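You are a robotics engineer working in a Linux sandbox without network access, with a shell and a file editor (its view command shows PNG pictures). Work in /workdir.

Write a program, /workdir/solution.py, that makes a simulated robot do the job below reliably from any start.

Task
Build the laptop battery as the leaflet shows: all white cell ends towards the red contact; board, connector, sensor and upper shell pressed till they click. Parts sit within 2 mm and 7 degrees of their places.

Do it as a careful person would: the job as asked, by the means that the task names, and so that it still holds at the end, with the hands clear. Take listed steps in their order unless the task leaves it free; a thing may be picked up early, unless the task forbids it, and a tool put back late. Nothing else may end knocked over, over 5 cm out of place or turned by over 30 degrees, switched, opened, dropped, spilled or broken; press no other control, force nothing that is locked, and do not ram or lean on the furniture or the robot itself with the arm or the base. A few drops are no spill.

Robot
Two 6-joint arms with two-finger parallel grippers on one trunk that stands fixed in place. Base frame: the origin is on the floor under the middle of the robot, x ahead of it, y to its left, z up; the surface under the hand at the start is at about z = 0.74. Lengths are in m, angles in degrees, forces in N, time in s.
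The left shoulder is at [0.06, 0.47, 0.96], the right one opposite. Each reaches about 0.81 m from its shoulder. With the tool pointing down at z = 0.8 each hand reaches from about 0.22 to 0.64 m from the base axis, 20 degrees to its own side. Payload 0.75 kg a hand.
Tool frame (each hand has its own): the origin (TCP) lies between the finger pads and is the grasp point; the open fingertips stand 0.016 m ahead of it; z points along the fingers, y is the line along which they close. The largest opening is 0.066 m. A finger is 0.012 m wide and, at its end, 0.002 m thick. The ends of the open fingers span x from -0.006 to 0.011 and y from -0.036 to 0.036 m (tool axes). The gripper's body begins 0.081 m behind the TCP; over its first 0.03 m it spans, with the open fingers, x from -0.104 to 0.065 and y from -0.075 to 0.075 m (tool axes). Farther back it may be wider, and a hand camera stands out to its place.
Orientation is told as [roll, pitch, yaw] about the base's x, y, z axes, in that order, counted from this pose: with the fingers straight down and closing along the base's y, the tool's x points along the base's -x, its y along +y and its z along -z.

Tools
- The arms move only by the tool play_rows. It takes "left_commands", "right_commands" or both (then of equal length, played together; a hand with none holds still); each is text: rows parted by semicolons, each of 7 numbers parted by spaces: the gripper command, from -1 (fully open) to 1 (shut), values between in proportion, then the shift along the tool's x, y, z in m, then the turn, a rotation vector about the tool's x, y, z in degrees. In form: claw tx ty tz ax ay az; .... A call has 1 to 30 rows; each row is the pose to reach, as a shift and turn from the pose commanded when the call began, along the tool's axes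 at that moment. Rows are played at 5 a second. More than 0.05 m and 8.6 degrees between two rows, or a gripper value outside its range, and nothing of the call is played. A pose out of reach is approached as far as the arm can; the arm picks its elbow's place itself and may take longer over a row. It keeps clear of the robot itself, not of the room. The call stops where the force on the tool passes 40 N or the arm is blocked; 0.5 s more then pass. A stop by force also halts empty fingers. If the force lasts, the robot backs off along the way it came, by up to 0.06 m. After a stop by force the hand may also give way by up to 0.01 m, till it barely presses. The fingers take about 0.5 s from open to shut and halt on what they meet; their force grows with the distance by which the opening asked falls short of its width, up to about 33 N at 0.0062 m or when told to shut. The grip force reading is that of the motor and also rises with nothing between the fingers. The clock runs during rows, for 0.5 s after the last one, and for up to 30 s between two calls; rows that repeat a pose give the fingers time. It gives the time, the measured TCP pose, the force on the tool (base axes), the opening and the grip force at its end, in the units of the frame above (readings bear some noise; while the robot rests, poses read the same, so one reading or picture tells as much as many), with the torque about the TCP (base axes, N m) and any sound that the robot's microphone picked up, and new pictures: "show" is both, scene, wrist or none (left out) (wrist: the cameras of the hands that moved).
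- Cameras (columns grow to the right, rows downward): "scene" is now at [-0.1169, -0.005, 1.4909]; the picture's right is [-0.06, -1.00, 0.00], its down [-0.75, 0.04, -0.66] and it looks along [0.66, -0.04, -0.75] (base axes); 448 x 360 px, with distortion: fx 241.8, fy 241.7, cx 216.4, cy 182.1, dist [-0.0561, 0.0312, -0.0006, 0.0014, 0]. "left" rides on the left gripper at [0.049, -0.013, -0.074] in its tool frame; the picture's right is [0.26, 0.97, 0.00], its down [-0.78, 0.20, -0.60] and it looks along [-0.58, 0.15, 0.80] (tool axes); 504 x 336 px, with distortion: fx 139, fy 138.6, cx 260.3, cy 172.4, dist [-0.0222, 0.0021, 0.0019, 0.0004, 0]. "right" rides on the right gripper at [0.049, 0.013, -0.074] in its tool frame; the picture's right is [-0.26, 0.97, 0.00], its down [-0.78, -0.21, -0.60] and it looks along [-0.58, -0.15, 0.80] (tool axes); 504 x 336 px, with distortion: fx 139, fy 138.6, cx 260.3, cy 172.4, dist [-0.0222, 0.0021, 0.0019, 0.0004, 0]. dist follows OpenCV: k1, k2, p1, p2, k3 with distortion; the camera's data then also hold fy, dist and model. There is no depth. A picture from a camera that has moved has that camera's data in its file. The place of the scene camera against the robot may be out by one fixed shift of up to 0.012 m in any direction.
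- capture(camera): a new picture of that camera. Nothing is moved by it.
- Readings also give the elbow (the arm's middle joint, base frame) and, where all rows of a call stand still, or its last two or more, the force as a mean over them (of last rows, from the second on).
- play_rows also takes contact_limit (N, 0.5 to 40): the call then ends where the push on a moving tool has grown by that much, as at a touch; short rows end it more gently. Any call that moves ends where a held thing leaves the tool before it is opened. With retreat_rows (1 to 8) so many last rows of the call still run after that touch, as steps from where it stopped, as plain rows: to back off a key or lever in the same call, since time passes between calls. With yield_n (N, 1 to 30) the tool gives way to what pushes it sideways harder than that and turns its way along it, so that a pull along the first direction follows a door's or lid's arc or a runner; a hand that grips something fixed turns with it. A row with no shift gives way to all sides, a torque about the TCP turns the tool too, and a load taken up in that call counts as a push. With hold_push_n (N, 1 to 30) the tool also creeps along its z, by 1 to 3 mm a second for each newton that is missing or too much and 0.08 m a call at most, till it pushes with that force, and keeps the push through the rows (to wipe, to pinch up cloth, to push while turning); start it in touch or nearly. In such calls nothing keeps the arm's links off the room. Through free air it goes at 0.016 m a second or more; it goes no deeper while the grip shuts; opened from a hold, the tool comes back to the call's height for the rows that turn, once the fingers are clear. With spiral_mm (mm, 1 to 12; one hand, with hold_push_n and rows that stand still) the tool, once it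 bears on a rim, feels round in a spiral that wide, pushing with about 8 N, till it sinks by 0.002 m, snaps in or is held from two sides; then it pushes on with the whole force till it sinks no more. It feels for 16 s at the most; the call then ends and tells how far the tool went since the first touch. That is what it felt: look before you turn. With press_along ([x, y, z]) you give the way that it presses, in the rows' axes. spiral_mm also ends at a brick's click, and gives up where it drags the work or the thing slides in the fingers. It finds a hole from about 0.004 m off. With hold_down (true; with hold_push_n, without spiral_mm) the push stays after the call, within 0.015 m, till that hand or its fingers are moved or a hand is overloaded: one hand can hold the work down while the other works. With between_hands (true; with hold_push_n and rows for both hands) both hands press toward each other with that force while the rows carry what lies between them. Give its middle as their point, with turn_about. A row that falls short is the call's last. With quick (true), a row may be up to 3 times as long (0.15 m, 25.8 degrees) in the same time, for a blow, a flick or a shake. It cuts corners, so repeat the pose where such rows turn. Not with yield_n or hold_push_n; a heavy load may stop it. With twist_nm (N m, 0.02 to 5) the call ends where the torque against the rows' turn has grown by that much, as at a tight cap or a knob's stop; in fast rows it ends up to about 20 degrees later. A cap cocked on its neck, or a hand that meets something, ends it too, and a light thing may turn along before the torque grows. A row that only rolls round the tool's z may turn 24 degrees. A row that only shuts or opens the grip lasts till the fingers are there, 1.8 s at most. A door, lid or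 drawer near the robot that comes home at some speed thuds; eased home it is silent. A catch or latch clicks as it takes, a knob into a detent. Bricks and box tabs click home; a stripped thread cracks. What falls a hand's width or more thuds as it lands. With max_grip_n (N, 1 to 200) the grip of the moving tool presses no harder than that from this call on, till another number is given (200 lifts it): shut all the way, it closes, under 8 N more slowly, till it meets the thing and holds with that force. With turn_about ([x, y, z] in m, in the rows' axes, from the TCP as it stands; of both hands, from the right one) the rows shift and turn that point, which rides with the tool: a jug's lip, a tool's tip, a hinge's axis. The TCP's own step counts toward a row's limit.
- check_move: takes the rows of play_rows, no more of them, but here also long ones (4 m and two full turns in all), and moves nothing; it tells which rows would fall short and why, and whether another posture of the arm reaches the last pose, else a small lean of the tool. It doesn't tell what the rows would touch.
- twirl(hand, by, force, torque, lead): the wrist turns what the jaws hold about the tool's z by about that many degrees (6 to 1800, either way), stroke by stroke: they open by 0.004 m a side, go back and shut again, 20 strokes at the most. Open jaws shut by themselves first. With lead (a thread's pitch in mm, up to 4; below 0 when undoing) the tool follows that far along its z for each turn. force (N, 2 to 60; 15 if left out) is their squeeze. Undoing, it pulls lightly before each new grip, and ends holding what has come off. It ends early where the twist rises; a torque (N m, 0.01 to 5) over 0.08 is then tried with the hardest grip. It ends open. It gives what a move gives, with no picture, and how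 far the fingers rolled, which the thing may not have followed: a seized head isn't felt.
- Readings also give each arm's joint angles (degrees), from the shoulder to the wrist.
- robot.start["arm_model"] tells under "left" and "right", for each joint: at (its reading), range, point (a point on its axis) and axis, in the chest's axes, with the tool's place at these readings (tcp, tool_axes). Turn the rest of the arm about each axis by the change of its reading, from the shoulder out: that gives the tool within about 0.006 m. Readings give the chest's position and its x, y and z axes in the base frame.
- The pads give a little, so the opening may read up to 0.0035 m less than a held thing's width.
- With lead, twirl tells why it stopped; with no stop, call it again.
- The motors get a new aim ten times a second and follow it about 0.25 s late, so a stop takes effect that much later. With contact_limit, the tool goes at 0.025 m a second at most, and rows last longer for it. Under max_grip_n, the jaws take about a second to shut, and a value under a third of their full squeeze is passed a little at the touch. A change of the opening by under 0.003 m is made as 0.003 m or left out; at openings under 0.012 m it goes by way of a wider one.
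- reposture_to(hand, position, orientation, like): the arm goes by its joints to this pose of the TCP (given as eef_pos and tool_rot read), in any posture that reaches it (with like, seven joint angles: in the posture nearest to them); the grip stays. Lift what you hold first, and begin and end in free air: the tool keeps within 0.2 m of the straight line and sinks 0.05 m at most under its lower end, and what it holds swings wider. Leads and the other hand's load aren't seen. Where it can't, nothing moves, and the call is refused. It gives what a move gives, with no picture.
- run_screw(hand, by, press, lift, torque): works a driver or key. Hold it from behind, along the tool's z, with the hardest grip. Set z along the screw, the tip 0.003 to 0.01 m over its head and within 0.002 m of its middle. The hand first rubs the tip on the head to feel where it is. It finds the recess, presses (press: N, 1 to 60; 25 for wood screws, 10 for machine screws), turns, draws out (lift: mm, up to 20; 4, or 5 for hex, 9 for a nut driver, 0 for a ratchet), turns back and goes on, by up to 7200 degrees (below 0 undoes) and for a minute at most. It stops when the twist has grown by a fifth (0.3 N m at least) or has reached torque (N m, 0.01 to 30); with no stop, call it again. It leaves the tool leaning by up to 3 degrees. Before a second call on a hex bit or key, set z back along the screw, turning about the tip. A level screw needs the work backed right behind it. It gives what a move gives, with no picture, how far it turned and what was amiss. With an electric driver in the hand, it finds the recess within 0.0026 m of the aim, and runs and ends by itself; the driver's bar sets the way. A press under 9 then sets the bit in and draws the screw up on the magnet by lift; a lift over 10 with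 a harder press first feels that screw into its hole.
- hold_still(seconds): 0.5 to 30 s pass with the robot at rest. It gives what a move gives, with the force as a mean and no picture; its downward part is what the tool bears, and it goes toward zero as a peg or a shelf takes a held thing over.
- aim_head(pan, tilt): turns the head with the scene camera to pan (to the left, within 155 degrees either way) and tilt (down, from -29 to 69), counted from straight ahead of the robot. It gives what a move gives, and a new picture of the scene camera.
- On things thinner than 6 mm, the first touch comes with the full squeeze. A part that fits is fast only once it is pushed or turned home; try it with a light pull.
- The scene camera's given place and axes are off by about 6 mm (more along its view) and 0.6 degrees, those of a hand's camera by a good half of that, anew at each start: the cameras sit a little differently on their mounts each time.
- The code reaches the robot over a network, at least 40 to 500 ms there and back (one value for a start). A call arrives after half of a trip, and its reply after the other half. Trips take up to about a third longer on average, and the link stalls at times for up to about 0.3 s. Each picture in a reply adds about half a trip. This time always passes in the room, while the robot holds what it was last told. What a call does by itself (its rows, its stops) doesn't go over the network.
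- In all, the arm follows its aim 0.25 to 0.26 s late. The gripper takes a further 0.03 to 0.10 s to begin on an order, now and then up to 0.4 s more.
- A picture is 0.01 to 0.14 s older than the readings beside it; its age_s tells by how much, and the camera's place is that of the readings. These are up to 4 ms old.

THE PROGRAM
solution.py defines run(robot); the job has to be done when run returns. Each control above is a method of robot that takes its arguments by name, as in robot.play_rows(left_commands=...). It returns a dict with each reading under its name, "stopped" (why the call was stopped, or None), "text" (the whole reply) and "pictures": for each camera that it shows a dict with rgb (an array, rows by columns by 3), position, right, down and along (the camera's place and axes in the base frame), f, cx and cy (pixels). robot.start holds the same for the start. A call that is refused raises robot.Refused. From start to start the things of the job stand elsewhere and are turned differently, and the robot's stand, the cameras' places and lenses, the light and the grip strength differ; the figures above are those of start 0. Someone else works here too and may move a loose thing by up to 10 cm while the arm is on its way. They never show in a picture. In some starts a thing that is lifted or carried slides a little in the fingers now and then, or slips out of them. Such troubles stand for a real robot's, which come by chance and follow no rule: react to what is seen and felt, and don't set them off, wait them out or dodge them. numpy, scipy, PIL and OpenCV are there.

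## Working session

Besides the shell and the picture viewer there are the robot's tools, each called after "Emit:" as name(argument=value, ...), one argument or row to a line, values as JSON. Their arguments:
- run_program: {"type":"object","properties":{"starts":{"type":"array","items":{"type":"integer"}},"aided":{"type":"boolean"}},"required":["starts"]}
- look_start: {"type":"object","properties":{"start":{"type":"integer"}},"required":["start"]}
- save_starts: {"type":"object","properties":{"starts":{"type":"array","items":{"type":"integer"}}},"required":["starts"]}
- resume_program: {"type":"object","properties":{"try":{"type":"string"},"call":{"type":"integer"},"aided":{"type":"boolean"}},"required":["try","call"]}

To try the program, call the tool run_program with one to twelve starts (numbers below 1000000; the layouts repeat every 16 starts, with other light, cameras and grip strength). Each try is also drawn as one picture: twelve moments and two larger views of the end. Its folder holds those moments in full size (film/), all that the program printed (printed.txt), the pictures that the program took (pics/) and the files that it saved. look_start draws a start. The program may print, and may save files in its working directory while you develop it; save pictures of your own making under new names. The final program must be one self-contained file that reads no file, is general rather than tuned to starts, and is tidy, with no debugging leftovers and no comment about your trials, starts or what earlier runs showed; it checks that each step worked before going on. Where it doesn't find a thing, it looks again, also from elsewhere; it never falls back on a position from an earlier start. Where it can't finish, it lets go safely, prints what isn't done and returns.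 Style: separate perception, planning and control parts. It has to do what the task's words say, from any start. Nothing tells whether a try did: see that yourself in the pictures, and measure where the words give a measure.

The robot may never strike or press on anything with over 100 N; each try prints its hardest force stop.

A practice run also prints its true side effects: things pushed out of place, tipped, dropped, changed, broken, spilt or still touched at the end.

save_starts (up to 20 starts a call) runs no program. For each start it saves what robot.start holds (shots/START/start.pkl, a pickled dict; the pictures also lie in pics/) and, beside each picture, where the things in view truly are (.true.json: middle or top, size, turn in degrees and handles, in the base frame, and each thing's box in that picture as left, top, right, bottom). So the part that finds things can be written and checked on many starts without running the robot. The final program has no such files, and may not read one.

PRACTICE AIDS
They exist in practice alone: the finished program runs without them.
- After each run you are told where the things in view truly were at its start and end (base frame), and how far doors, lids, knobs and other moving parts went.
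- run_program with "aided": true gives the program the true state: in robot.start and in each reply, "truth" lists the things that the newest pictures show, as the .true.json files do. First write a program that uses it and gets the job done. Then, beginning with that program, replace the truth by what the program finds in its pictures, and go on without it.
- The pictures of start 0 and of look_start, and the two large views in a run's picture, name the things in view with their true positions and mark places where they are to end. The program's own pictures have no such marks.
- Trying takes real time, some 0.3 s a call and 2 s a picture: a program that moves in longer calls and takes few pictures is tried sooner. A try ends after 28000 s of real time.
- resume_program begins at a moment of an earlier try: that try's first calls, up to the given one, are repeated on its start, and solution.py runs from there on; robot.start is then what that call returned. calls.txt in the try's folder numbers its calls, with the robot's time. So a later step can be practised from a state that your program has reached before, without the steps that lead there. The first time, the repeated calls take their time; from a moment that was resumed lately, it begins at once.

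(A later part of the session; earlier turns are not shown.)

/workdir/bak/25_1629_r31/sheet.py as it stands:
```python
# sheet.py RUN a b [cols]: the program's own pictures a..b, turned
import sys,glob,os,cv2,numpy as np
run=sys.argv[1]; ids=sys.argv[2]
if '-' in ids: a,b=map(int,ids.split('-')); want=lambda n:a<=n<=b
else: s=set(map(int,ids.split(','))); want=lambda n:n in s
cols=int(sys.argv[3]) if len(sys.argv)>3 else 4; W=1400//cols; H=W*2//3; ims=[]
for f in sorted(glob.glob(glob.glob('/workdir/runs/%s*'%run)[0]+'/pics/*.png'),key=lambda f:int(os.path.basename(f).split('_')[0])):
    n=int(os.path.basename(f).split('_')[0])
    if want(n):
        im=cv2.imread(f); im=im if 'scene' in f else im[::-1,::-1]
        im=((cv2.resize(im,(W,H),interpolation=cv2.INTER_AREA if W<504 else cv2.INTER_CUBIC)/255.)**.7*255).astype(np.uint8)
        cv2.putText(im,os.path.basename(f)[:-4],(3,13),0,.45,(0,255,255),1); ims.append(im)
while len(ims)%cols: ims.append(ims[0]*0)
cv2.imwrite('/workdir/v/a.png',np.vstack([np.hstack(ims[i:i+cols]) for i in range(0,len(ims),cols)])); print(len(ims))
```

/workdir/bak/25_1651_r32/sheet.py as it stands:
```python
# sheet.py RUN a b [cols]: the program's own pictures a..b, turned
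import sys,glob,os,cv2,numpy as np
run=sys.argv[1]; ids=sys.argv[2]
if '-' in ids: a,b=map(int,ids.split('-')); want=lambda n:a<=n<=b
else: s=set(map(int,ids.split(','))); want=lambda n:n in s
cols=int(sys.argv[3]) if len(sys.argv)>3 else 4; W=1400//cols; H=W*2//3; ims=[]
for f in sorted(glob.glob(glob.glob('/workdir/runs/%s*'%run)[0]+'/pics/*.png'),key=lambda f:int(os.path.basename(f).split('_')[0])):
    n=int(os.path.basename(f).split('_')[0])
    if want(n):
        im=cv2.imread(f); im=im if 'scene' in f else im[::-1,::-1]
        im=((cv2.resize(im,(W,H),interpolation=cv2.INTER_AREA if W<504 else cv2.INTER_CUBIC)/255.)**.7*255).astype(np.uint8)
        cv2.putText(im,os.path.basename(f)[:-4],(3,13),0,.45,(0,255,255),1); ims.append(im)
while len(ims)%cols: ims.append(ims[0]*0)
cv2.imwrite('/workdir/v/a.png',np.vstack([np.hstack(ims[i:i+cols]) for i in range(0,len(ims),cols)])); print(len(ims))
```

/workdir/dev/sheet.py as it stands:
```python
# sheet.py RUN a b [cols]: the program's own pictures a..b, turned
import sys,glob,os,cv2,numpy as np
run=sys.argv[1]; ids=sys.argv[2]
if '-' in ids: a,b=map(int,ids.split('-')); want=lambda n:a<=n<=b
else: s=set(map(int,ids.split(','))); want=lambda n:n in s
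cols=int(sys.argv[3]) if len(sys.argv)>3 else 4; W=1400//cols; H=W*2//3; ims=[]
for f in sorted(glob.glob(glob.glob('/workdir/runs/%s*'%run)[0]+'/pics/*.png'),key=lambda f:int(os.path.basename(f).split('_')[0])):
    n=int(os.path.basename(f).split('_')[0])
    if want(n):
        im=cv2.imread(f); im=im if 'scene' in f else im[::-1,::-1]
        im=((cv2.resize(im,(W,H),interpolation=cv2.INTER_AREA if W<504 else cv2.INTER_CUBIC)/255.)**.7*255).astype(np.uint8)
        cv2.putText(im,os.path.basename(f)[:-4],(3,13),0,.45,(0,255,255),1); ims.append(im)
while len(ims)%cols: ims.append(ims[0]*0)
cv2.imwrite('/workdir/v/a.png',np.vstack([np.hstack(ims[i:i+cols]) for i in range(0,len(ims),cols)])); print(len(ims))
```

View /workdir/v/a.png

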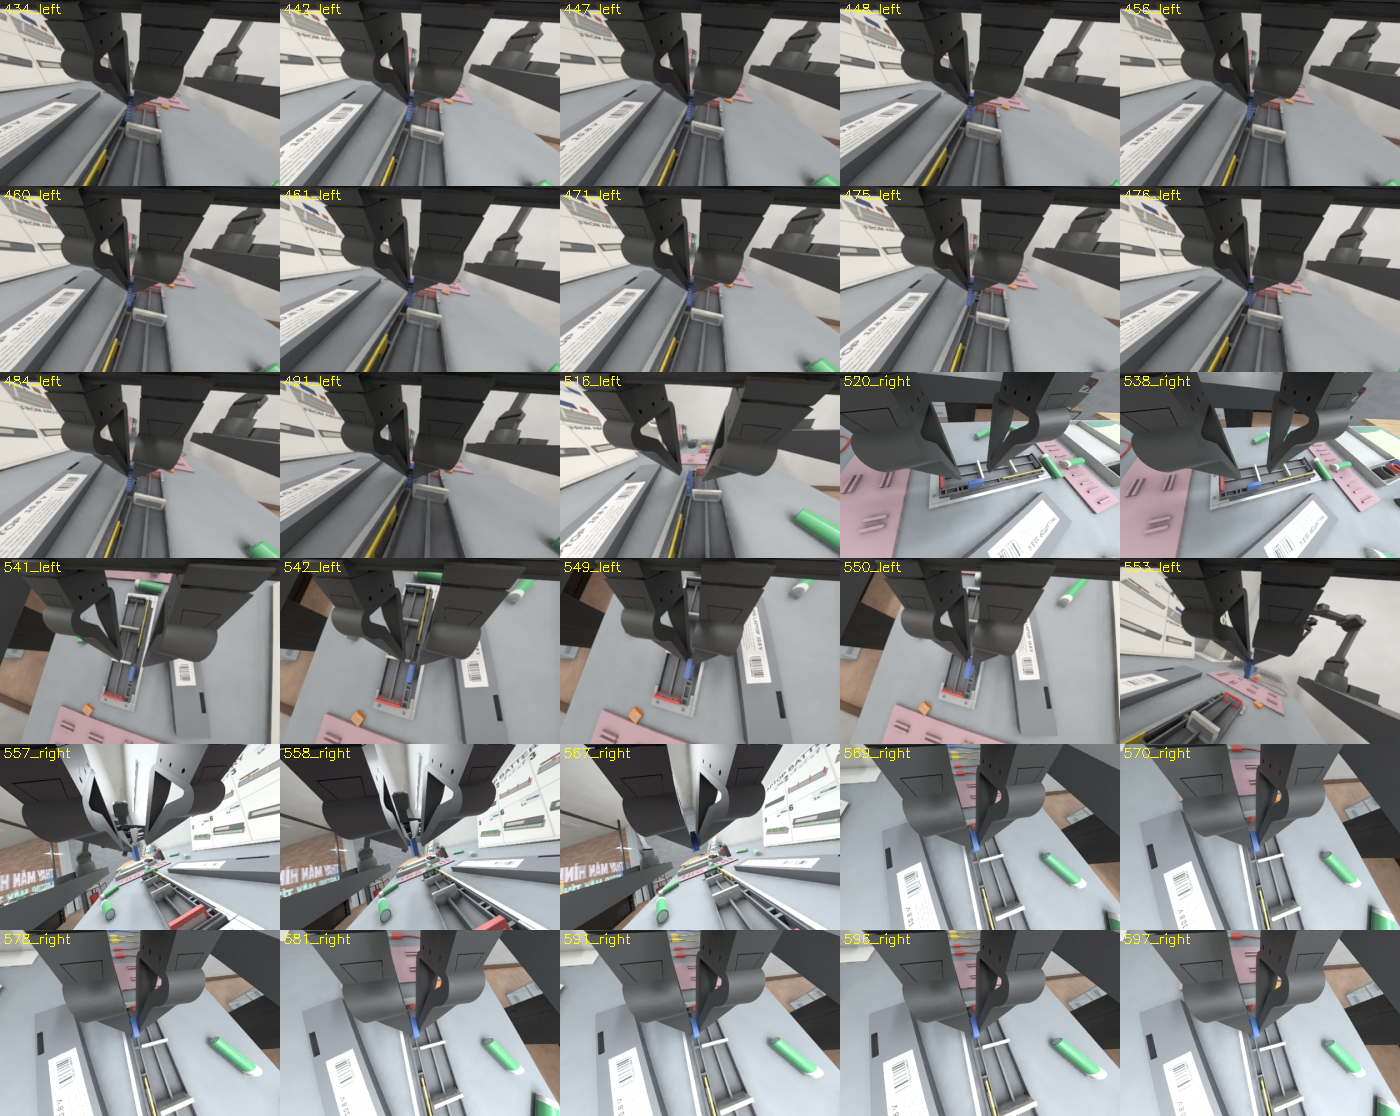

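```bash
cd /workdir; python3 dev/sheet.py 033_start245 516,520,538,542,549,550,553,569,578 3; sed -n '/^class Handler/,$p' src/h_handle.py
```

```text
9
class Handler:
    """Picks parts up, passes them on and sets them down. A step ends early, with nothing amiss,
    where a closer look shows that it has to be planned anew."""

    ROUGH, NEAR = np.array([6, 6, 4, 5, 5, 7.0]), np.array([2, 2, 2, 1.5, 1.5, 2])
    SLIPPED = np.array([1.5, 0.3, 1.0, 2, 3.5, 1.2])

    def __init__(self, rig):
        self.rig, self.bench, self.planner = rig, rig.bench, rig.planner

    def watch(self, part, view, spread=SLIPPED):
        """See that a part is still in the hand, and how."""
        if part.dropped:
            raise Trouble("the %s has slipped out" % part.kind.name)
        self.bench.locate_held(part, view, spread)

    def sight(self, part, views, spread):
        if not self.bench.locate(part, views, spread):
            self.bench.lose(part)
            raise Trouble("the %s is not where it was seen" % part.kind.name)

    def close_on(self, part, grasp):
        """The last of the way to a part, and the grip. A finger that lands on the edge of the upper shell
        is not pushed on, for that would tip it over."""
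        arm, goal = grasp.arm, part.lying @ grasp.tool
        part.tries, part.shaky = part.tries + 1, True
        arm.settle(drawn_back(goal, 11), 1.0)
        arm.move(goal, 5, free=False)
        if part.kind is not LID or part.holder:
            arm.settle(goal, 1.2, tries=2, free=False)
        elif arm.miss(goal)[2] > -4.5:
            arm.settle(goal, 2.5, tries=2, free=False)
        miss = arm.miss(goal)
        note("at the grasp", arm.side, miss)  #dev
        if np.linalg.norm(miss) > 4.5:
            arm.mishaps += [goal] if np.linalg.norm(miss) > 8 and not part.holder else []
            raise Trouble("the fingers do not get to the %s" % part.kind.name)
        if miss[2] < -0.8 and not part.holder:
            arm.relax()
        arm.grip(0, 5)
        note("gap %.1f of %.1f" % (arm.gap, grasp.width))  #dev
        if not max(0.45 * grasp.width, grasp.width - 4) < arm.gap < grasp.width + (2.5 if part.kind is LID else 0.5):
            raise Trouble("the fingers have not got the %s" % part.kind.name)
        part.grasped(arm, grasp.width)

    def look_for_pins(self, part, arm):
        """Look at the connector from the side till it is plain which edge has the pins."""
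        for goal in self.planner.side_sights(arm, part):
            if part.undecided:
                arm.opening = OPEN
                self.sight(part, [self.rig.travel(arm, goal, show=True)], self.ROUGH)

    def come_to(self, part, grasp):
        """Bring the open fingers up to a part, and tell whether the grasp still fits it."""
        arm, planned = grasp.arm, part.lying
        if part.kind is CONNECTOR and part.undecided:
            self.look_for_pins(part, arm)
            if distance(planned, part.lying)[1] > 25:
                return False
        arm.opening = max(spread_for(grasp.width), 30)
        views = [self.rig.travel(arm, drawn_back(part.lying @ grasp.tool, 45), show=True)]
        self.sight(part, views, self.ROUGH)
        tips = apply(part.lying @ grasp.tool, finger_cloud(arm.opening))
        for other in self.bench.parts:
            if other is not part and other.place is None and clearance(tips, [(other.kind.solid, other.lying)]) < 8:
                self.bench.locate(other, views, self.ROUGH / 2)
        if distance(planned, part.lying)[1] > 25 or np.isinf(
                self.planner.stand_cost(arm, part.lying @ grasp.tool[None], spread_for(grasp.width), part, 0.3)[0]):
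            return False
        arm.opening, planned = spread_for(grasp.width), part.lying
        views.append(self.rig.descend(arm, drawn_back(planned @ grasp.tool, 15), show=True))
        self.sight(part, views, self.NEAR)
        return distance(planned, part.lying)[1] < 25

    def pick(self, part, grasp):
        if part.tries > 4:
            self.bench.lose(part)
            raise Trouble("the %s cannot be picked up" % part.kind.name)
        part.tries += 1
        self.planner.tried.append(part.lying @ grasp.tool)
        self.rig.make_way(grasp.arm)
        if self.come_to(part, grasp):
            self.close_on(part, grasp)
        self.planner.tried.pop()
        if part.holder:
            self.lift(part)

    def lift(self, part):
        if self.bench.in_shell(part) and part.pose[2, 3] < TABLE_Z + 30 and not self.draw_out(part, 10):
            self.let_go(part)
            raise Trouble("the %s is stuck in the lower shell" % part.kind.name)
        self.watch(part, part.holder.move(shift(0, 0, 24) @ part.holder.tool, 8, show=True))

    def draw_out(self, part, rise):
        """Lift a part straight off the light lower shell. If that is seen to come along, lower it and
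        lift in another way. False if the part does not come free."""
        arm, shell = part.holder, self.bench.shell
        arm.relax()
        start, middle = arm.tool, pose(shell[:3, :3], part.pose[:3, 3])
        if rise < 1.5 or part.kind in (CELL, LID):
            return True
        for pitch, yaw in (0, 0), (0, 2), (0, -2), (6, 0), (-6, 0):
            lifted = about(middle, [0, 0, rise, pitch, 0, yaw]) @ start
            if not self.bench.shell_lifted(arm.bear(lifted, 0.2 * shell[:3, 0], 4, show=True)):
                return True
            note("CAME ALONG", pitch, yaw)  #dev
            arm.move(start, 2, free=False)
        return False

    def hand_over(self, part, giving, taking):
        giver, taker, planned = giving.arm, taking.arm, part.in_hand
        self.rig.park(taker)
        self.watch(part, self.rig.travel(giver, self.planner.meeting(part, giving, taking) @ giving.tool, show=True))
        if np.greater(distance(planned, part.in_hand), (3, 8)).any():
            return
        part.lying, taker.opening = part.pose, max(spread_for(taking.width), 30)
        self.rig.travel(taker, drawn_back(part.lying @ taking.tool, 70))
        views = []
        for way, spread in (38, [2.5, 3, 1, 1.5, 1.5, 1.5]), (13, [1.5, 1.5, 0.6, 1.2, 1.2, 1.2]):
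            views.append(taker.move(drawn_back(part.lying @ taking.tool, way), 15, show=True))
            self.bench.locate_offered(part, views, spread)
            if distance(planned, part.in_hand)[1] > 45:
                return taker.move(drawn_back(taker.tool, 60))
            taker.opening = spread_for(taking.width)
        part.regrasps += 1
        self.close_on(part, taking)
        giver.grip(spread_for(giving.width))
        giver.move(drawn_back(giver.tool, 55), 12)
        self.rig.park(giver)
        self.watch(part, taker.grip(0, 0, show=True))

    def let_go(self, part):
        """Ease off without lifting, open the fingers, draw them off and see where the part stays."""
        arm = part.holder
        with contextlib.suppress(Trouble):
            if part.kind is CELL:
                arm.relax()
            else:
                arm.bear(arm.tool, -1.5 * Z, 1)
        part.released()
        arm.grip(loosened(part.kind, part.width))
        arm.move(drawn_back(arm.tool, 12), 4, free=False)
        arm.opening = max(arm.opening, 30)
        return arm.move(drawn_back(arm.tool, 16), 8, show=True)

    def set_down(self, part, taking=None):
        arm = part.holder
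        spot = self.planner.stopover(part, Grasp(arm, inv(part.in_hand), part.width), taking)[1]
        if spot is None:
            raise Trouble("there is no room for the %s" % part.kind.name)
        self.rig.make_way(arm)
        self.watch(part, self.rig.travel(arm, shift(0, 0, 22) @ spot @ inv(part.in_hand), show=True))
        spot = min((spot @ twin for twin in part.kind.twins), key=lambda T: distance(T, part.pose)[1])
        arm.move(shift(0, 0, 4) @ spot @ inv(part.in_hand), 8)
        arm.bear(spot @ inv(part.in_hand), -2.5 * Z, 4)
        part.regrasps += 1
        self.sight(part, [self.let_go(part)], self.NEAR)

    def touch(self, arm, tool):
        """Bring shut fingertips down on something, and give the pose in which they bear on it."""
        arm.settle(shift(0, 0, 7) @ tool, 1.0)
        for depth in 1.5, 4, 7:
            arm.move(shift(0, 0, -depth) @ tool, 3, free=False)
            if arm.miss(shift(0, 0, -depth) @ tool)[2] < -1.2:
                break
        return arm.tool

    def lift_off(self, arm):
        arm.relax()
        arm.move(shift(0, 0, 14) @ arm.tool, 5, free=False)
        arm.opening = 36
        return arm.move(drawn_back(arm.tool, 20), 10, show=True)

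    def pull_nearer(self, part):
        """Hook the fingertips behind a part that is too far away to be gripped, and draw it nearer."""
        plan = not self.bench.in_shell(part) and self.planner.pull(part)
        if not plan:
            self.bench.lose(part)
            raise Trouble("the %s is out of reach" % part.kind.name)
        arm, tool, way, moved = plan
        note("pull", arm.side, tool[:3, 3], tool[:3, 2], way)  #dev
        self.rig.make_way(arm)
        planned, arm.opening = part.lying, 36
        self.sight(part, [self.rig.travel(arm, drawn_back(shift(0, 0, 12) @ tool, 35), show=True)], self.ROUGH)
        if np.greater(distance(planned, part.lying), (8, 10)).any():
            return
        tool, arm.opening = part.lying @ inv(planned) @ tool, 0
        self.rig.descend(arm, shift(0, 0, 12) @ tool)
        arm.settle(shift(0, 0, 9) @ tool, 1.5)
        arm.move(shift(0, 0, -3) @ tool, 3, free=False)
        arm.bear(shift(way - 4 * Z) @ tool, unit(way) - 0.5 * Z, 18)
        note("pulled", arm.miss(shift(way) @ tool))  #dev
        part.lying, part.tries = moved, 0
        arm.move(shift(-4 * unit(way)) @ arm.tool, 2, free=False)
        self.sight(part, [self.lift_off(arm)], 1.5 * self.ROUGH)
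```

View /workdir/v/a.png

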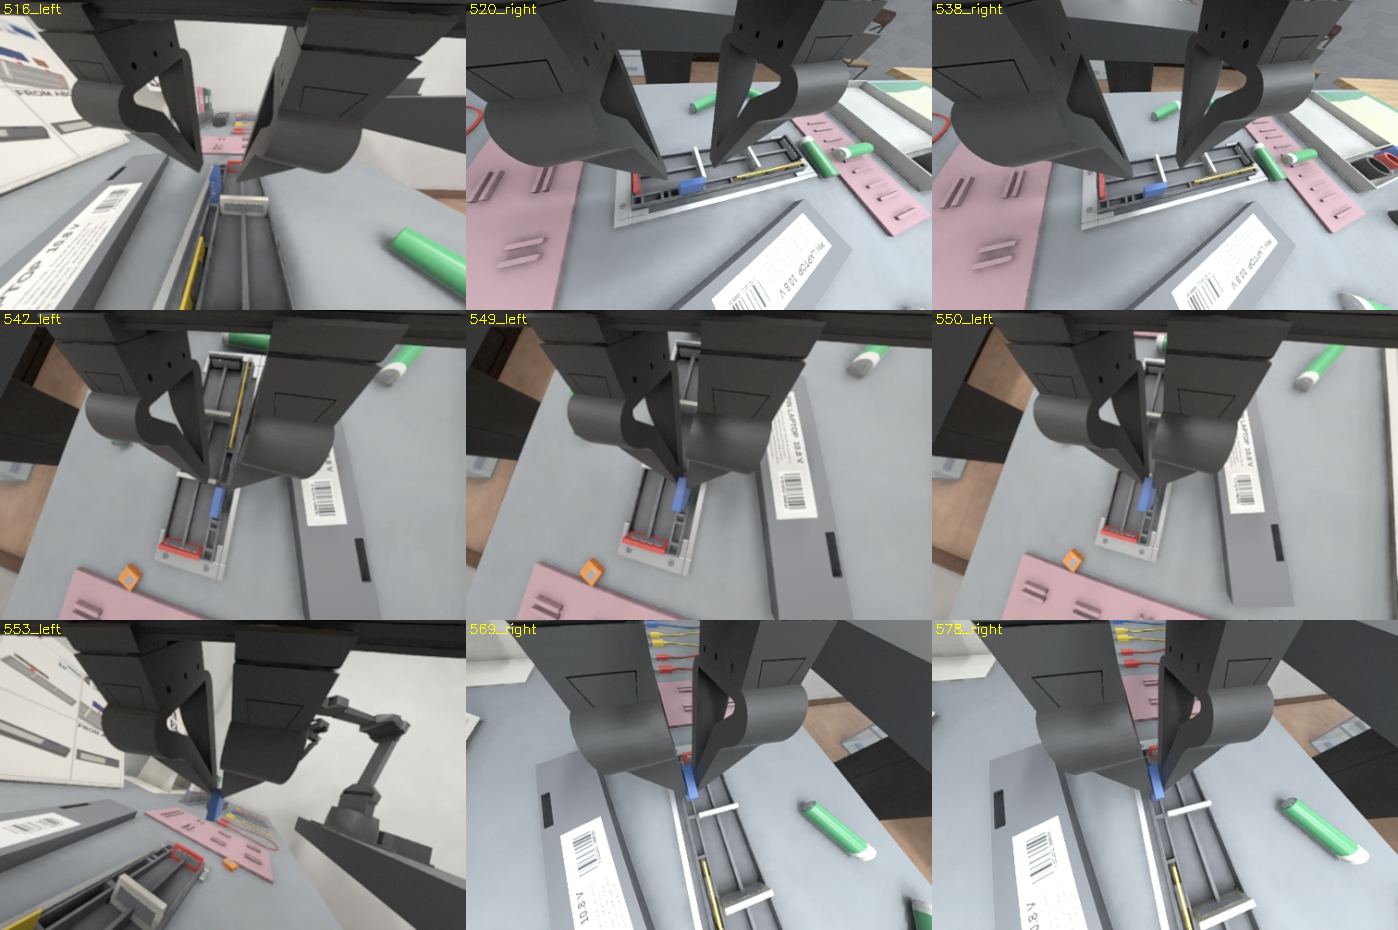

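```bash
cd /workdir; grep -n "def shell_lifted" -A28 src/d_find.py; grep -n "def register" -A40 src/d_find.py; grep -n "def in_shell" -A8 src/d_find.py; grep -n "def seat" -A8 src/d_find.py
```

```text
253:    def shell_lifted(self, view):
254-        return np.linalg.norm(self.fit_shell(view).x[:6]) > 3.3
255-
256-    def register(self, view, wide=False, least=0.2):
257-        """Correct an arm's calibration by the shell in one of its pictures, and tell whether that fits well enough."""
258-        arm, fit = view.arm, self.fit_shell(view, wide)
259-        if fit.agreement < least or fit.length < 300:
260-            return False
261-        doubt = arm.calibration.doubt()
262-        found = np.linalg.solve(doubt, to_vector(inv(from_vector(-doubt @ fit.x[:6]))))
263-        floor = np.linalg.inv(doubt) * 0.05
264-        covariance = np.linalg.inv(np.eye(6) + np.linalg.inv(4 * fit.covariance[:6, :6] + floor @ floor.T))
265-        arm.calibration.learn(found, covariance)
266-        self.play = (self.play + fit.x[6:]).clip(-1.5, 1.5)
267-        arm.place(view)
268-        return True
269-
270-    def follow(self, part, views, spread, bodies):
271-        """Fit bodies(x, twin), of which the first is the part, and weigh which way round it is."""
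272-        def fitted(twin, x=None):
273-            sights = [(view, lambda x: bodies(x, twin), self.around(view, part) + self.fixture)
274-                      for view in views]
275-            fit = Fit(sights, spread, x)
276-            (fit.search(swarm=600) if x is None else fit).refine()
277-            body, *beside = bodies(fit.x, twin)
278-            evidence, share = likeness(views[-1], body, beside + sights[-1][2], 0.7) or (0.0, 0.0)
279-            seen_as = views[-1], body[1], beside + sights[-1][2]
280-            if part.kind is CONNECTOR:
281-                evidence = pins_seen(*seen_as)
256:    def register(self, view, wide=False, least=0.2):
257-        """Correct an arm's calibration by the shell in one of its pictures, and tell whether that fits well enough."""
258-        arm, fit = view.arm, self.fit_shell(view, wide)
259-        if fit.agreement < least or fit.length < 300:
260-            return False
261-        doubt = arm.calibration.doubt()
262-        found = np.linalg.solve(doubt, to_vector(inv(from_vector(-doubt @ fit.x[:6]))))
263-        floor = np.linalg.inv(doubt) * 0.05
264-        covariance = np.linalg.inv(np.eye(6) + np.linalg.inv(4 * fit.covariance[:6, :6] + floor @ floor.T))
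265-        arm.calibration.learn(found, covariance)
266-        self.play = (self.play + fit.x[6:]).clip(-1.5, 1.5)
267-        arm.place(view)
268-        return True
269-
270-    def follow(self, part, views, spread, bodies):
271-        """Fit bodies(x, twin), of which the first is the part, and weigh which way round it is."""
272-        def fitted(twin, x=None):
273-            sights = [(view, lambda x: bodies(x, twin), self.around(view, part) + self.fixture)
274-                      for view in views]
275-            fit = Fit(sights, spread, x)
276-            (fit.search(swarm=600) if x is None else fit).refine()
277-            body, *beside = bodies(fit.x, twin)
278-            evidence, share = likeness(views[-1], body, beside + sights[-1][2], 0.7) or (0.0, 0.0)
279-            seen_as = views[-1], body[1], beside + sights[-1][2]
280-            if part.kind is CONNECTOR:
281-                evidence = pins_seen(*seen_as)
282-            elif part.kind is LID:
283-                evidence = 120 * window_seen(*seen_as) + 150 * label_seen(*seen_as)
284-            elif part.kind is CELL:
285-                evidence = 600 * fit.agreement + 120 * share
286-            return fit, body[1], evidence, share
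287-
288-        fits = [fitted(UPRIGHT)]
289-        fits += [fitted(twin, None if part.kind is CELL else fits[0][0].x) for twin in part.twins[1:]]
290-        evidence = part.evidence + [evidence for _, _, evidence, _ in fits]
291-        order = np.argsort(-evidence, kind="stable")
292-        order = order[evidence[order] > evidence.max() - 150]
293-        fit, T, _, share = fits[order[0]]
294-        tag = trace_tag()  #dev
295-        trace_fit("%s %s" % (tag, part.kind.name), fit, "share %.2f" % share, evidence - evidence.max())  #dev
296-        twins = inv(part.twins[order[0]]) @ part.twins[order]
148:    def in_shell(self, part):
149-        return self.over_shell(part.pose[:3, 3])
150-
151-    def flat_pose(self, part):
152-        """How a part lies if it lies flat on the table or a rest; None where the ground is uneven."""
153-        T, cloud, clutter = part.levelled(), part.kind.cloud, self.clutter
154-        if self.in_shell(part) or clearance(apply(T, cloud), self.fixture) < 0:
155-            return None
156-        on_table = clutter.at(clutter.ground, apply(T, cloud)).max() < TABLE_Z + 2.5
132:    def seat(self, place):
133-        return self.shell @ place
134-
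135:    def seat_part(self, part, place):
136-        part.place, part.lying = place, self.seat(place)
137-
138-    def nest(self, play):
139-        return self.shell @ from_vector([play[0], play[1], 0, 0, 0, play[2]])
140-
141-    @property
142-    def fixture(self):
143-        return [(SHELL, self.shell), (NEST, self.nest(self.play))]
```

```bash
cd /workdir; grep -n "def connector" -A14 src/b_models.py; grep -n "^CONNECTOR" -A4 src/b_models.py; grep -n "def pins_seen" -A16 src/c_fit.py; sed -n '296,400p' src/d_find.py; cat > /tmp/crop.py <<'E'
import sys,glob,os,cv2,numpy as np
run=sys.argv[1]; ids=list(map(int,sys.argv[2].split(','))); cols=int(sys.argv[3]); r=int(sys.argv[4]); ims=[]
for n in ids:
    f=glob.glob('/workdir/runs/%s/pics/%03d_*.png'%(run,n))[0]; im=cv2.imread(f)[::-1,::-1]
    b,g,rr=[im[...,i].astype(int) for i in range(3)]; m=(b-rr>35)&(b-g>15); m[:100]=0; m[260:]=0; m[:,:170]=0; m[:,330:]=0
    ys,xs=np.nonzero(m); cy,cx=(int(np.median(ys)),int(np.median(xs))) if len(ys) else (180,240)
    c=im[max(cy-r,0):cy+r,max(cx-r,0):cx+r]; W=1400//cols
    c=((cv2.resize(c,(W,W),interpolation=cv2.INTER_CUBIC)/255.)**.7*255).astype(np.uint8)
    cv2.putText(c,os.path.basename(f)[:-4],(3,13),0,.45,(0,255,255),1); ims.append(c)
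while len(ims)%cols: ims.append(ims[0]*0)
cv2.imwrite('/workdir/v/a.png',np.vstack([np.hstack(ims[i:i+cols]) for i in range(0,len(ims),cols)]))
E
python3 /tmp/crop.py 033_start245 336,340,345,348,350,352,363,376,392,393,403,406,407,419,421,434,491,516,520,538,542,549,550,553 6 40
```

```text
142:def connector_shape():
143-    shape = Shape().box((-3, 3), (-17, 17), (-12, 12), BLUE)
144-    for y in PIN_PITCH * np.arange(-3, 4):
145-        shape.box((-2, 2), (y - 0.8, y + 0.8), (12, 12.02), (200, 180, 130), False)
146-    return shape
147-
148-
149-def sensor_shape():
150-    shape = Shape().box((-3.3, 3.3), (-8.3, 8.3), (-9.3, 9.3), ORANGE)
151-    return shape.patch(-3.3, (-5.2, 5.2), (-2.7, 5.9), (190, 185, 180))
152-
153-
154-def cell_shape():
155-    return Rod(9, (-32.5, -23.7, 32.5), (WHITE, GREEN)).disc(0, 0.39, grey(160)).disc(-1, 0.84, grey(160))
156-
170:CONNECTOR = Kind("connector", connector_shape(), (3, 17, 12), [(21.5, -55.05, 0)],
171-                 [Mark(BLUE, 7, 24, 34, [FACE_UP]), Mark(BLUE, 20, 8, 34, [UPRIGHT])], twins=[turn(X, 180)], catch=4.0)
172-SENSOR = Kind("heat sensor", sensor_shape(), (3, 8, 9), [(21.5, -91.1, 0)],
173-              [Mark(ORANGE, 7, 18, 18, turned(FACE_UP, 90)),
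174-               Mark(ORANGE, 7, 18, 18, turned(FACE_DOWN, 90)[:2] + [UPRIGHT])],
        twins = inv(part.twins[order[0]]) @ part.twins[order]
        found = Sighting(part.kind, T, share, fit.agreement, twins, evidence[order])
        trace_case(self, part, views, spread, bodies, tag, T, found.seen)  #dev
        return found

    def locate(self, part, views, spread):
        """Fit a part that lies free to pictures of it, and tell whether it is there. Most likely it lies flat.
        It may have fallen over, and a long one may have been pushed along its length."""
        kind, outside, rough = part.kind, not self.in_shell(part), spread[0] > 5
        if kind is MINUS and outside:
            views = [without_rests(view) for view in views]
        if kind is LID or kind in CONTACTS and outside:
            spread = np.minimum(spread, (20, 20, 2.5, 1, 1 if outside else 4, 20))

        def fitted(start, spread):
            return self.follow(part, views, spread, lambda x, twin: [
                (kind.shape, about(shift(start[:3, 3]), x) @ start @ twin)])

        start, flat = part.at_rest(), self.flat_pose(part)
        found = fitted(start, spread)
        if flat is not None:
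            start, spread = flat, np.minimum(spread, (20, 20, 1.2, 1, 1, 20))
            level = fitted(start, spread)
            found = level if level.score > found.score - 0.2 else found
        if found.score < 1.7 and kind.half[1] > 30 and rough and (kind is LID or outside):
            step, count = min(0.4 * kind.half[1], 25), 3 if kind is LID else 2
            pushed = max((fitted(start @ shift(0, k * step, 0), spread) for k in range(-count, count + 1) if k),
                         key=lambda sighting: sighting.score)
            found = pushed if pushed.score > found.score + 0.2 and pushed.agreement > found.agreement else found
        for start in part.toppled() if outside and (part.shaky or rough) else ():
            fallen = fitted(start, (6, 6, 3, 1, 1, 10))
            if fallen.share > 0.3 and fallen.agreement > found.agreement and fallen.score > found.score + 0.1:
                found = fallen
        seen = found.seen and (part.confirmed or found.score > min(1.5 * part.kind.plain, 0.6))
        seen = seen or outside and part.tries < 2 and found.glaring
        if kind is LID and wrong_way_up(views[-1], found.pose, self.around(views[-1], part)):
            return False
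        if seen:
            part.lying, part.twins, part.evidence, part.shaky = found.pose, found.twins, found.evidence, False
            part.lying = part.lying if self.in_shell(part) else part.at_rest()
            part.confirmed |= found.score > 1
        return seen

    def locate_held(self, part, view, spread):
        """Fit the way in which a part sits in the fingers; the spread is told at their tips."""
        def bodies(x, twin):
            return [(part.kind.shape, view.tool @ about(TIP, x) @ part.in_hand @ twin)]

        found = self.follow(part, [view], spread, bodies)
        part.in_hand, part.twins, part.evidence = inv(view.tool) @ found.pose, found.twins, found.evidence

    def locate_offered(self, part, views, spread):
        """Where the taking arm, by its own calibration, sees a part that the other hand holds;
        the spread is told along the taker's axes. A thin part seen edge-on fits in several places side by side."""
        start, axes = part.lying, views[-1].tool[:3, :3]

        def fitted(aside):
            def bodies(x, twin):
                T = shift(aside * axes[:, 1]) @ about(pose(axes, start[:3, 3]), x[:6]) @ start
                held = inv(about(TIP, x[6:]) @ part.in_hand)
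                return [(part.kind.shape, T @ twin)] + fingers(T @ held, part.holder.gap + 1)

            return self.follow(part, views, np.r_[spread, 0.7, 0.3, 0.7, 2, 2, 1], bodies)

        found = max(map(fitted, (0, -3, 3) if part.kind is BOARD else (0,)), key=lambda sighting: sighting.score)
        part.in_hand = part.in_hand @ min(part.twins, key=lambda twin: distance(start @ twin, found.pose)[1])
        part.lying, part.twins, part.evidence = found.pose, found.twins, found.evidence

    def lose(self, part):
        """Strike a part from the list: it is not where or what it was thought to be."""
        if part.holder or part.confirmed:
            self.last_seen.setdefault(part.kind, []).insert(0, part.pose[:3, 3])
        if part.width:
            self.handled.add(part.kind)
        self.decoys += [] if part.holder else [(part.kind, part.lying)]
        self.parts.remove(part)
        part.holder = None

    def offset(self, part, place):
        """How far the ends of a part are from where they belong: aside, along and up."""
        seat = self.seat(place)
        ends = np.outer((-1, 1), part.kind.half[1] * Y)
        offsets = [apply(inv(seat) @ part.pose @ spin, ends) - ends for spin in part.kind.alike[:2]]
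        return min(offsets, key=np.linalg.norm)
```

View /workdir/v/a.png

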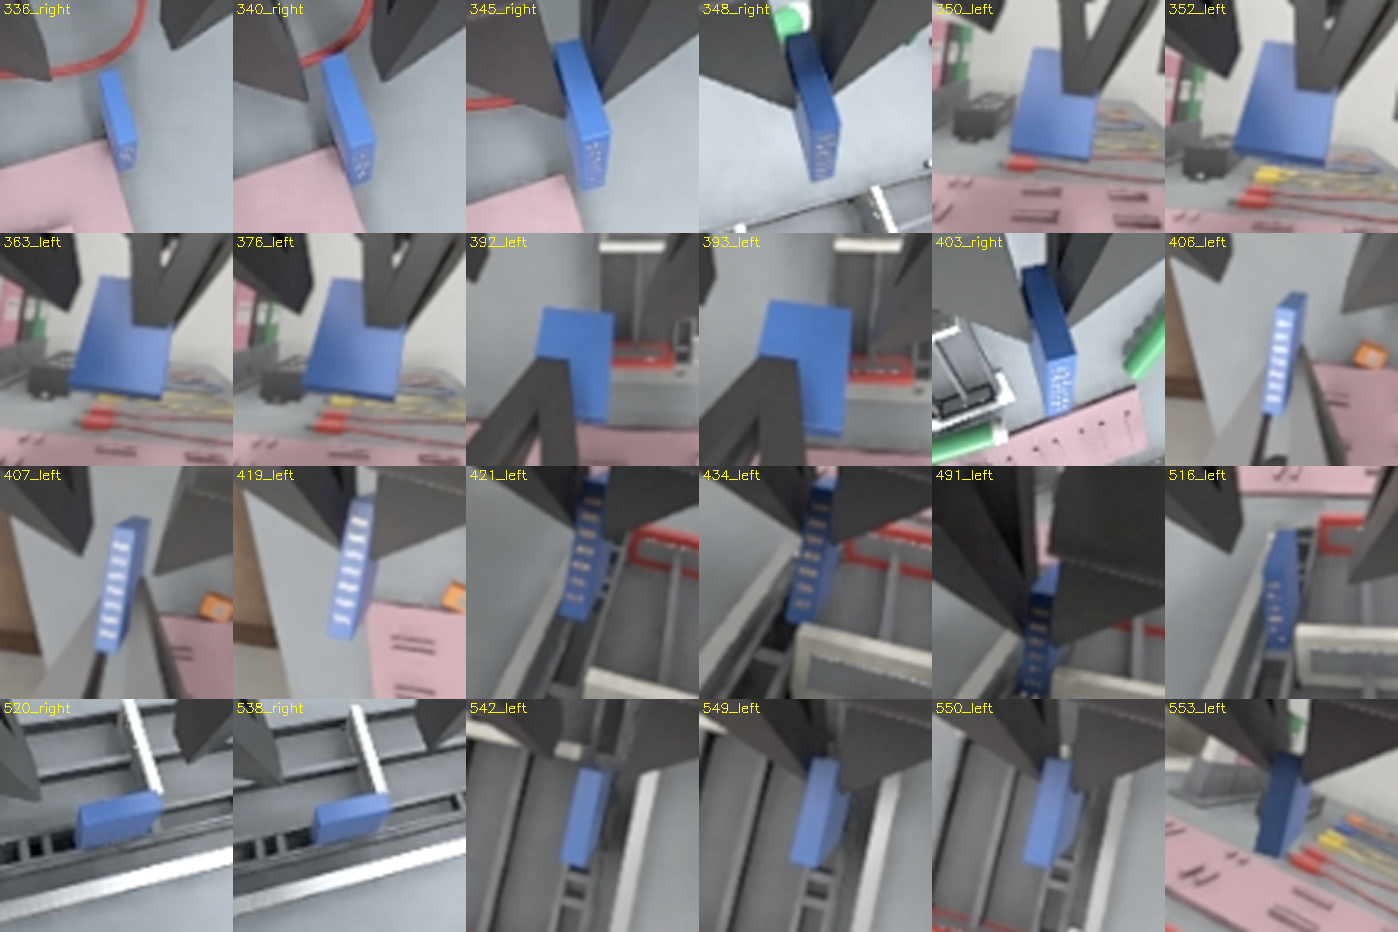

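```bash
cd /workdir; sed -n '/^class Part/,/^class Sighting/p' src/d_find.py | head -110; sed -n 150,170p src/d_find.py; python3 dev/sheet.py 033_start245 291,300,304,311,314,316,317,328,336 3
```

```text
class Part:
    """One part: loose, held by an arm, or seated in the lower shell."""

    def __init__(self, kind, T):
        self.kind, self.lying = kind, T
        self.holder = self.in_hand = self.width = None
        self.place, self.confirmed, self.shaky = None, False, False
        self.tries = self.regrasps = self.presses = 0
        self.doubt()

    def doubt(self):
        """Leave it open which way round it is."""
        self.twins = np.array(turned(UPRIGHT)) if self.upturned else self.kind.twins
        self.evidence = np.zeros(len(self.twins))

    @property
    def upturned(self):
        return self.kind is LID and self.pose[2, 2] < 0

    @property
    def undecided(self):
        return len(self.twins) > 1 and np.ptp(self.evidence) < 6

    @property
    def pose(self):
        return self.holder.tool @ self.in_hand if self.holder else self.lying

    @property
    def grip(self):
        """How far along it from its middle it is held."""
        return (inv(self.in_hand) @ TIP)[1, 3]

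    def levelled(self):
        """Its pose if it lies flat."""
        T = self.lying
        if self.kind is CELL:
            turned = swing(T[:3, 1], unit(T[:3, 1] * (1, 1, 0)))
        else:
            up = T[:3, np.abs(T[2, :3]).argmax()]
            turned = swing(up * np.sign(up[2]), Z)
        return about(shift(T[:3, 3]), to_vector(turned)) @ T

    def at_rest(self):
        """Its pose, no deeper in the table than a hand may be out; contacts and the upper shell never lie askew."""
        kind, T = self.kind, self.levelled() if self.kind in (*CONTACTS, LID) else self.lying
        low = T[2, 3] - (kind.half[0] if kind is CELL else kind.half[np.abs(T[2, :3]).argmax()])
        return shift(max(TABLE_Z - 1.3 - low, 0) * Z) @ T

    def toppled(self):
        """How it would lie after falling to either side, if it stands on a narrow side; or how
        it would stand after tipping up on one, if it lies on its face."""
        T, half = self.at_rest(), self.kind.half
        if self.kind in (CELL, LID):
            return []
        if abs(T[2, 0]) > 0.5:
            rise = half[2] - self.kind.height(T)
            return [about(shift(T[:3, 3]), np.r_[rise * Z, to_vector(swing(T[:3, 2], Z))[3:]]) @ T]
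        height, across = self.kind.height(T), unit(T[:3, 0] * (1, 1, 0))
        foot = shift(T[:3, 3] - height * Z)
        return [about(foot @ shift(k * half[0] * across), np.r_[0, 0, 0, 90 * k * np.cross(Z, across)]) @ T
                for k in (-1, 1)]

    def reframe(self, spin):
        """Give the part other axes, as one of its symmetries allows."""
        self.lying = self.lying @ spin
        if self.holder:
            self.in_hand = self.in_hand @ spin

    def grasped(self, arm, width):
        """The shutting fingers bring the part in line with themselves."""
        T = inv(arm.tool) @ self.lying
        axes = T[:3, :3]
        if self.kind is CELL:
            across = unit(Y - axes[:, 1] * axes[1, 1])
        else:
            across = axes[:, np.abs(axes[1]).argmax()]
        T = about(shift(T[:3, 3]), to_vector(swing(across * np.sign(across[1]), Y))) @ T
        T[1, 3] = 0
        self.holder, self.in_hand, self.width, self.confirmed = arm, T, width, True
        self.tries = self.presses = 0

    def released(self):
        self.lying, self.holder, self.shaky = self.pose, None, True

    @property
    def dropped(self):
        return self.holder.gap < (SHUT if self.kind is BOARD else 0.45 * self.width)


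class Sighting(collections.namedtuple("Sighting", "kind pose share agreement twins evidence")):

    def flat_pose(self, part):
        """How a part lies if it lies flat on the table or a rest; None where the ground is uneven."""
        T, cloud, clutter = part.levelled(), part.kind.cloud, self.clutter
        if self.in_shell(part) or clearance(apply(T, cloud), self.fixture) < 0:
            return None
        on_table = clutter.at(clutter.ground, apply(T, cloud)).max() < TABLE_Z + 2.5
        on_rest = clutter.at(clutter.ground, apply(T, 0.4 * cloud)).min() > TABLE_Z + 5
        T[2, 3] = TABLE_Z + REST_HEIGHT * on_rest + part.kind.height(T)
        return T if on_table or on_rest else None

    def solids(self, but=None):
        """What stands in the way of a hand; the shell is told in full for a part that lies in it."""
        fine = but and not but.holder and self.in_shell(but)
        shell = self.fixture if fine else [(SHELL_SOLID, self.shell)]
        return shell + [(TRUNK, UPRIGHT)] + [(part.kind.solid, part.lying) for part in self.parts
                                             if part is not but and not part.holder]

    def around(self, view, but=None):
        """The bodies that may hide something in a hand's picture, or lie behind it."""
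        return view.hand + [(part.kind.shape, part.pose) for part in self.parts if part is not but]
9
```

View /workdir/v/a.png

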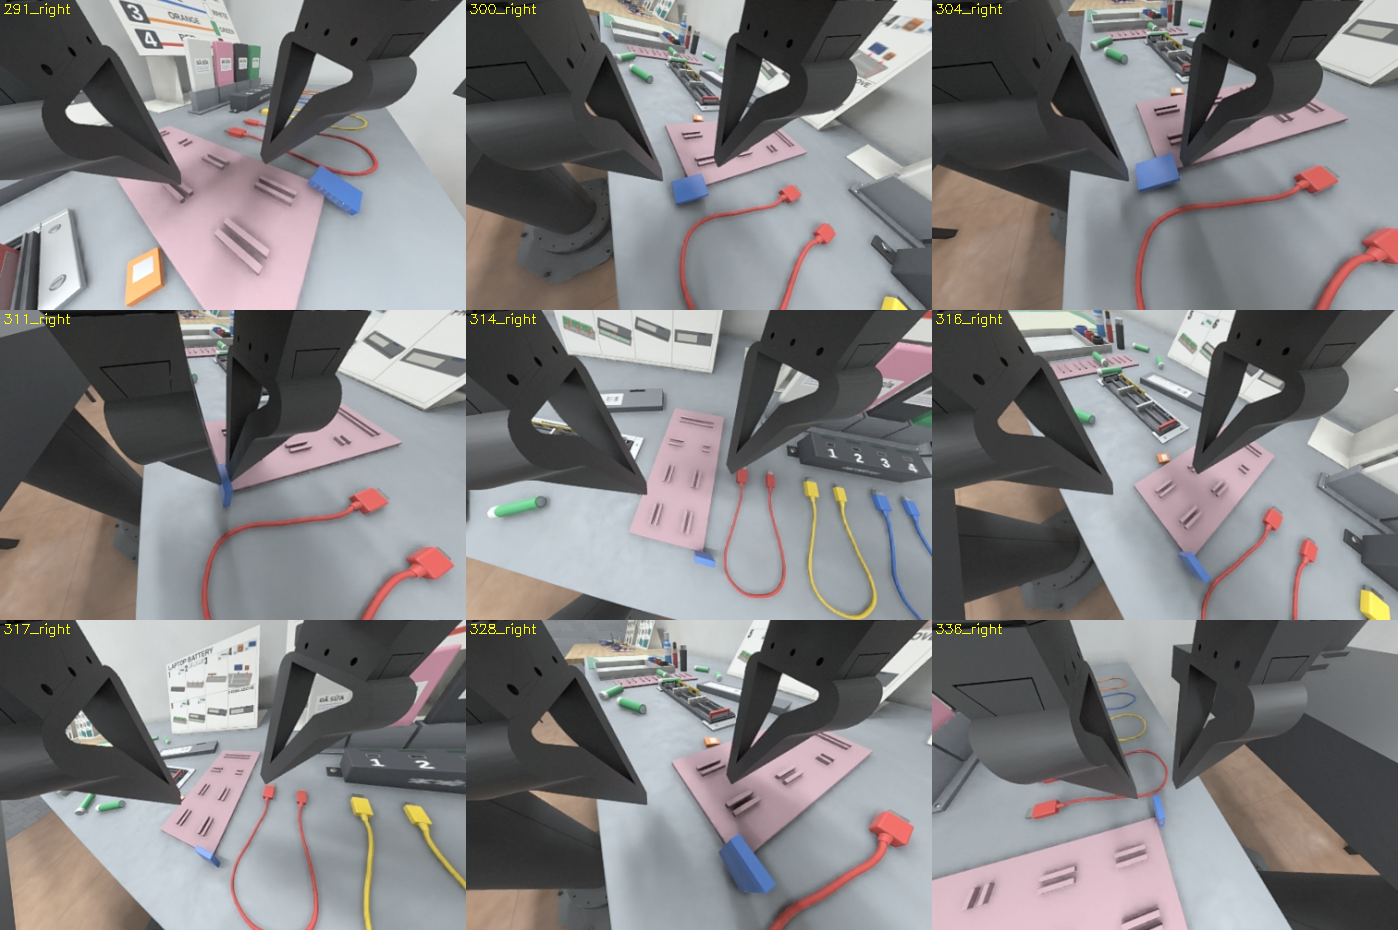

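```bash
cd /workdir; python3 dev/sheet.py 033_start245 549,550,553,557 2; sed -n '/def meeting/,/def room_for/p' src/f_plan.py; sed -n '/def route/,$p' src/f_plan.py
```

```text
4
    def meeting(self, part, giving, taking):
        """A pose in the air for a part, at which both hands can hold it; or None."""
        poses = self.trial_poses
        for grasp in giving, taking:
            ahead = poses[:, :3, :3] @ grasp.tool[:3, 2]
            poses = poses[(ahead[:, 2] < -0.2) & (ahead[:, 1] * grasp.arm.sign < -0.3)]
        poses = poses[apply(poses, part.kind.cloud)[..., 2].min(1) > TABLE_Z + 0.6 * part.kind.half[1]]
        cost = 0.008 * poses[:, 2, 3]
        for grasp in giving, taking:
            tools, calibration = poses @ grasp.tool, grasp.arm.calibration
            margin = np.minimum(calibration.margin(tools), calibration.margin(drawn_back(tools, 60)))
            body = apply(tools, BODY_CORNERS[[0, 6, 49, 55, 56, 58, 62, 64]]).min(1)
            able = (margin > 6) & (body[:, 2] > TABLE_Z + 50) & (body[:, 0] > 180)
            strain = 10 / margin.clip(1) + (1 + tools[:, 2, 2]) ** 2 + np.abs(tools[:, 0, 2] - 0.2)
            cost += np.where(able, strain, np.inf)
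        return poses[cost.argmin()] if np.isfinite(cost).any() else None

    def room_for(self, part, poses):
    def route(self, arm, goal):
        """Joint postures from where the arm is to a pose, on the lowest way that clears everything."""
        ends = arm.q, arm.calibration.posture(goal)
        held = [part for part in self.bench.parts if part.holder is arm]
        cloud = np.concatenate([hand_cloud(arm.opening)] + [apply(part.in_hand, part.kind.cloud) for part in held])
        best, heights = None, (110, 160, 220) if self.crowded(arm.tool) else (0, 70, 110, 160, 220)
        for height in heights if self.bench.clutter else (100,):
            vias = [ends[0], *(self.raised(arm, q, height) for q in ends), ends[1]]
            path = np.concatenate([self.joint_steps(arm, a, b) for a, b in zip(vias, vias[1:]) if a is not b])
            if not self.bench.clutter:
                return path
            points = apply(arm.calibration.tool(np.r_[[ends[0]], path]), cloud)
            solid = np.minimum(clearance(points, self.bench.solids() + arm.other.solids()),
                               points[..., 2].min(1) - TABLE_Z)
            way, lack = [np.linalg.norm(points[:, 0] - points[k, 0], axis=1) for k in (0, -1)], 0
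            for weight, room in (3, solid), (1, 30 - self.bench.clutter.depth(points - 20 * Z)):
                wanted = np.minimum(room[0] + 0.2 * way[0], room[-1] + 0.2 * way[1]).clip(max=31) - 3
                lack += weight * (wanted - room).clip(0).max()
            if lack <= 0:
                return path
            if best is None or lack < best[0] - 1:
                best = lack, path
        return best[1]

    @staticmethod
    def raised(arm, q, height):
        """The posture with the fingertips at least that high over the table."""
        tool = arm.calibration.tool(q)
        lift = TABLE_Z + height - (tool @ TIP)[2, 3]
        if lift <= 0:
            return q
        inward = unit((arm.chain.shoulder - tool[:3, 3]) * (1, 1, 0))
        tools = np.array([shift(lift * Z + way * inward) @ tool for way in range(0, 100, 5)])
        best = tools[arm.calibration.margin(tools).clip(max=4).argmax()]
        return arm.calibration.posture(best).clip(Chain.LOW, Chain.HIGH)

    @staticmethod
    def joint_steps(arm, a, b):
        sweep = arm.chain.forward(a + np.linspace(0, 1, 13)[:, None] * (b - a))
        length, angle = np.sum([distance(A, B) for A, B in zip(sweep, sweep[1:])], 0)
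        count = int(max(length / 36, angle / 7.5)) + 1
        return a + np.linspace(0, 1, count + 1)[1:, None] * (b - a)
```

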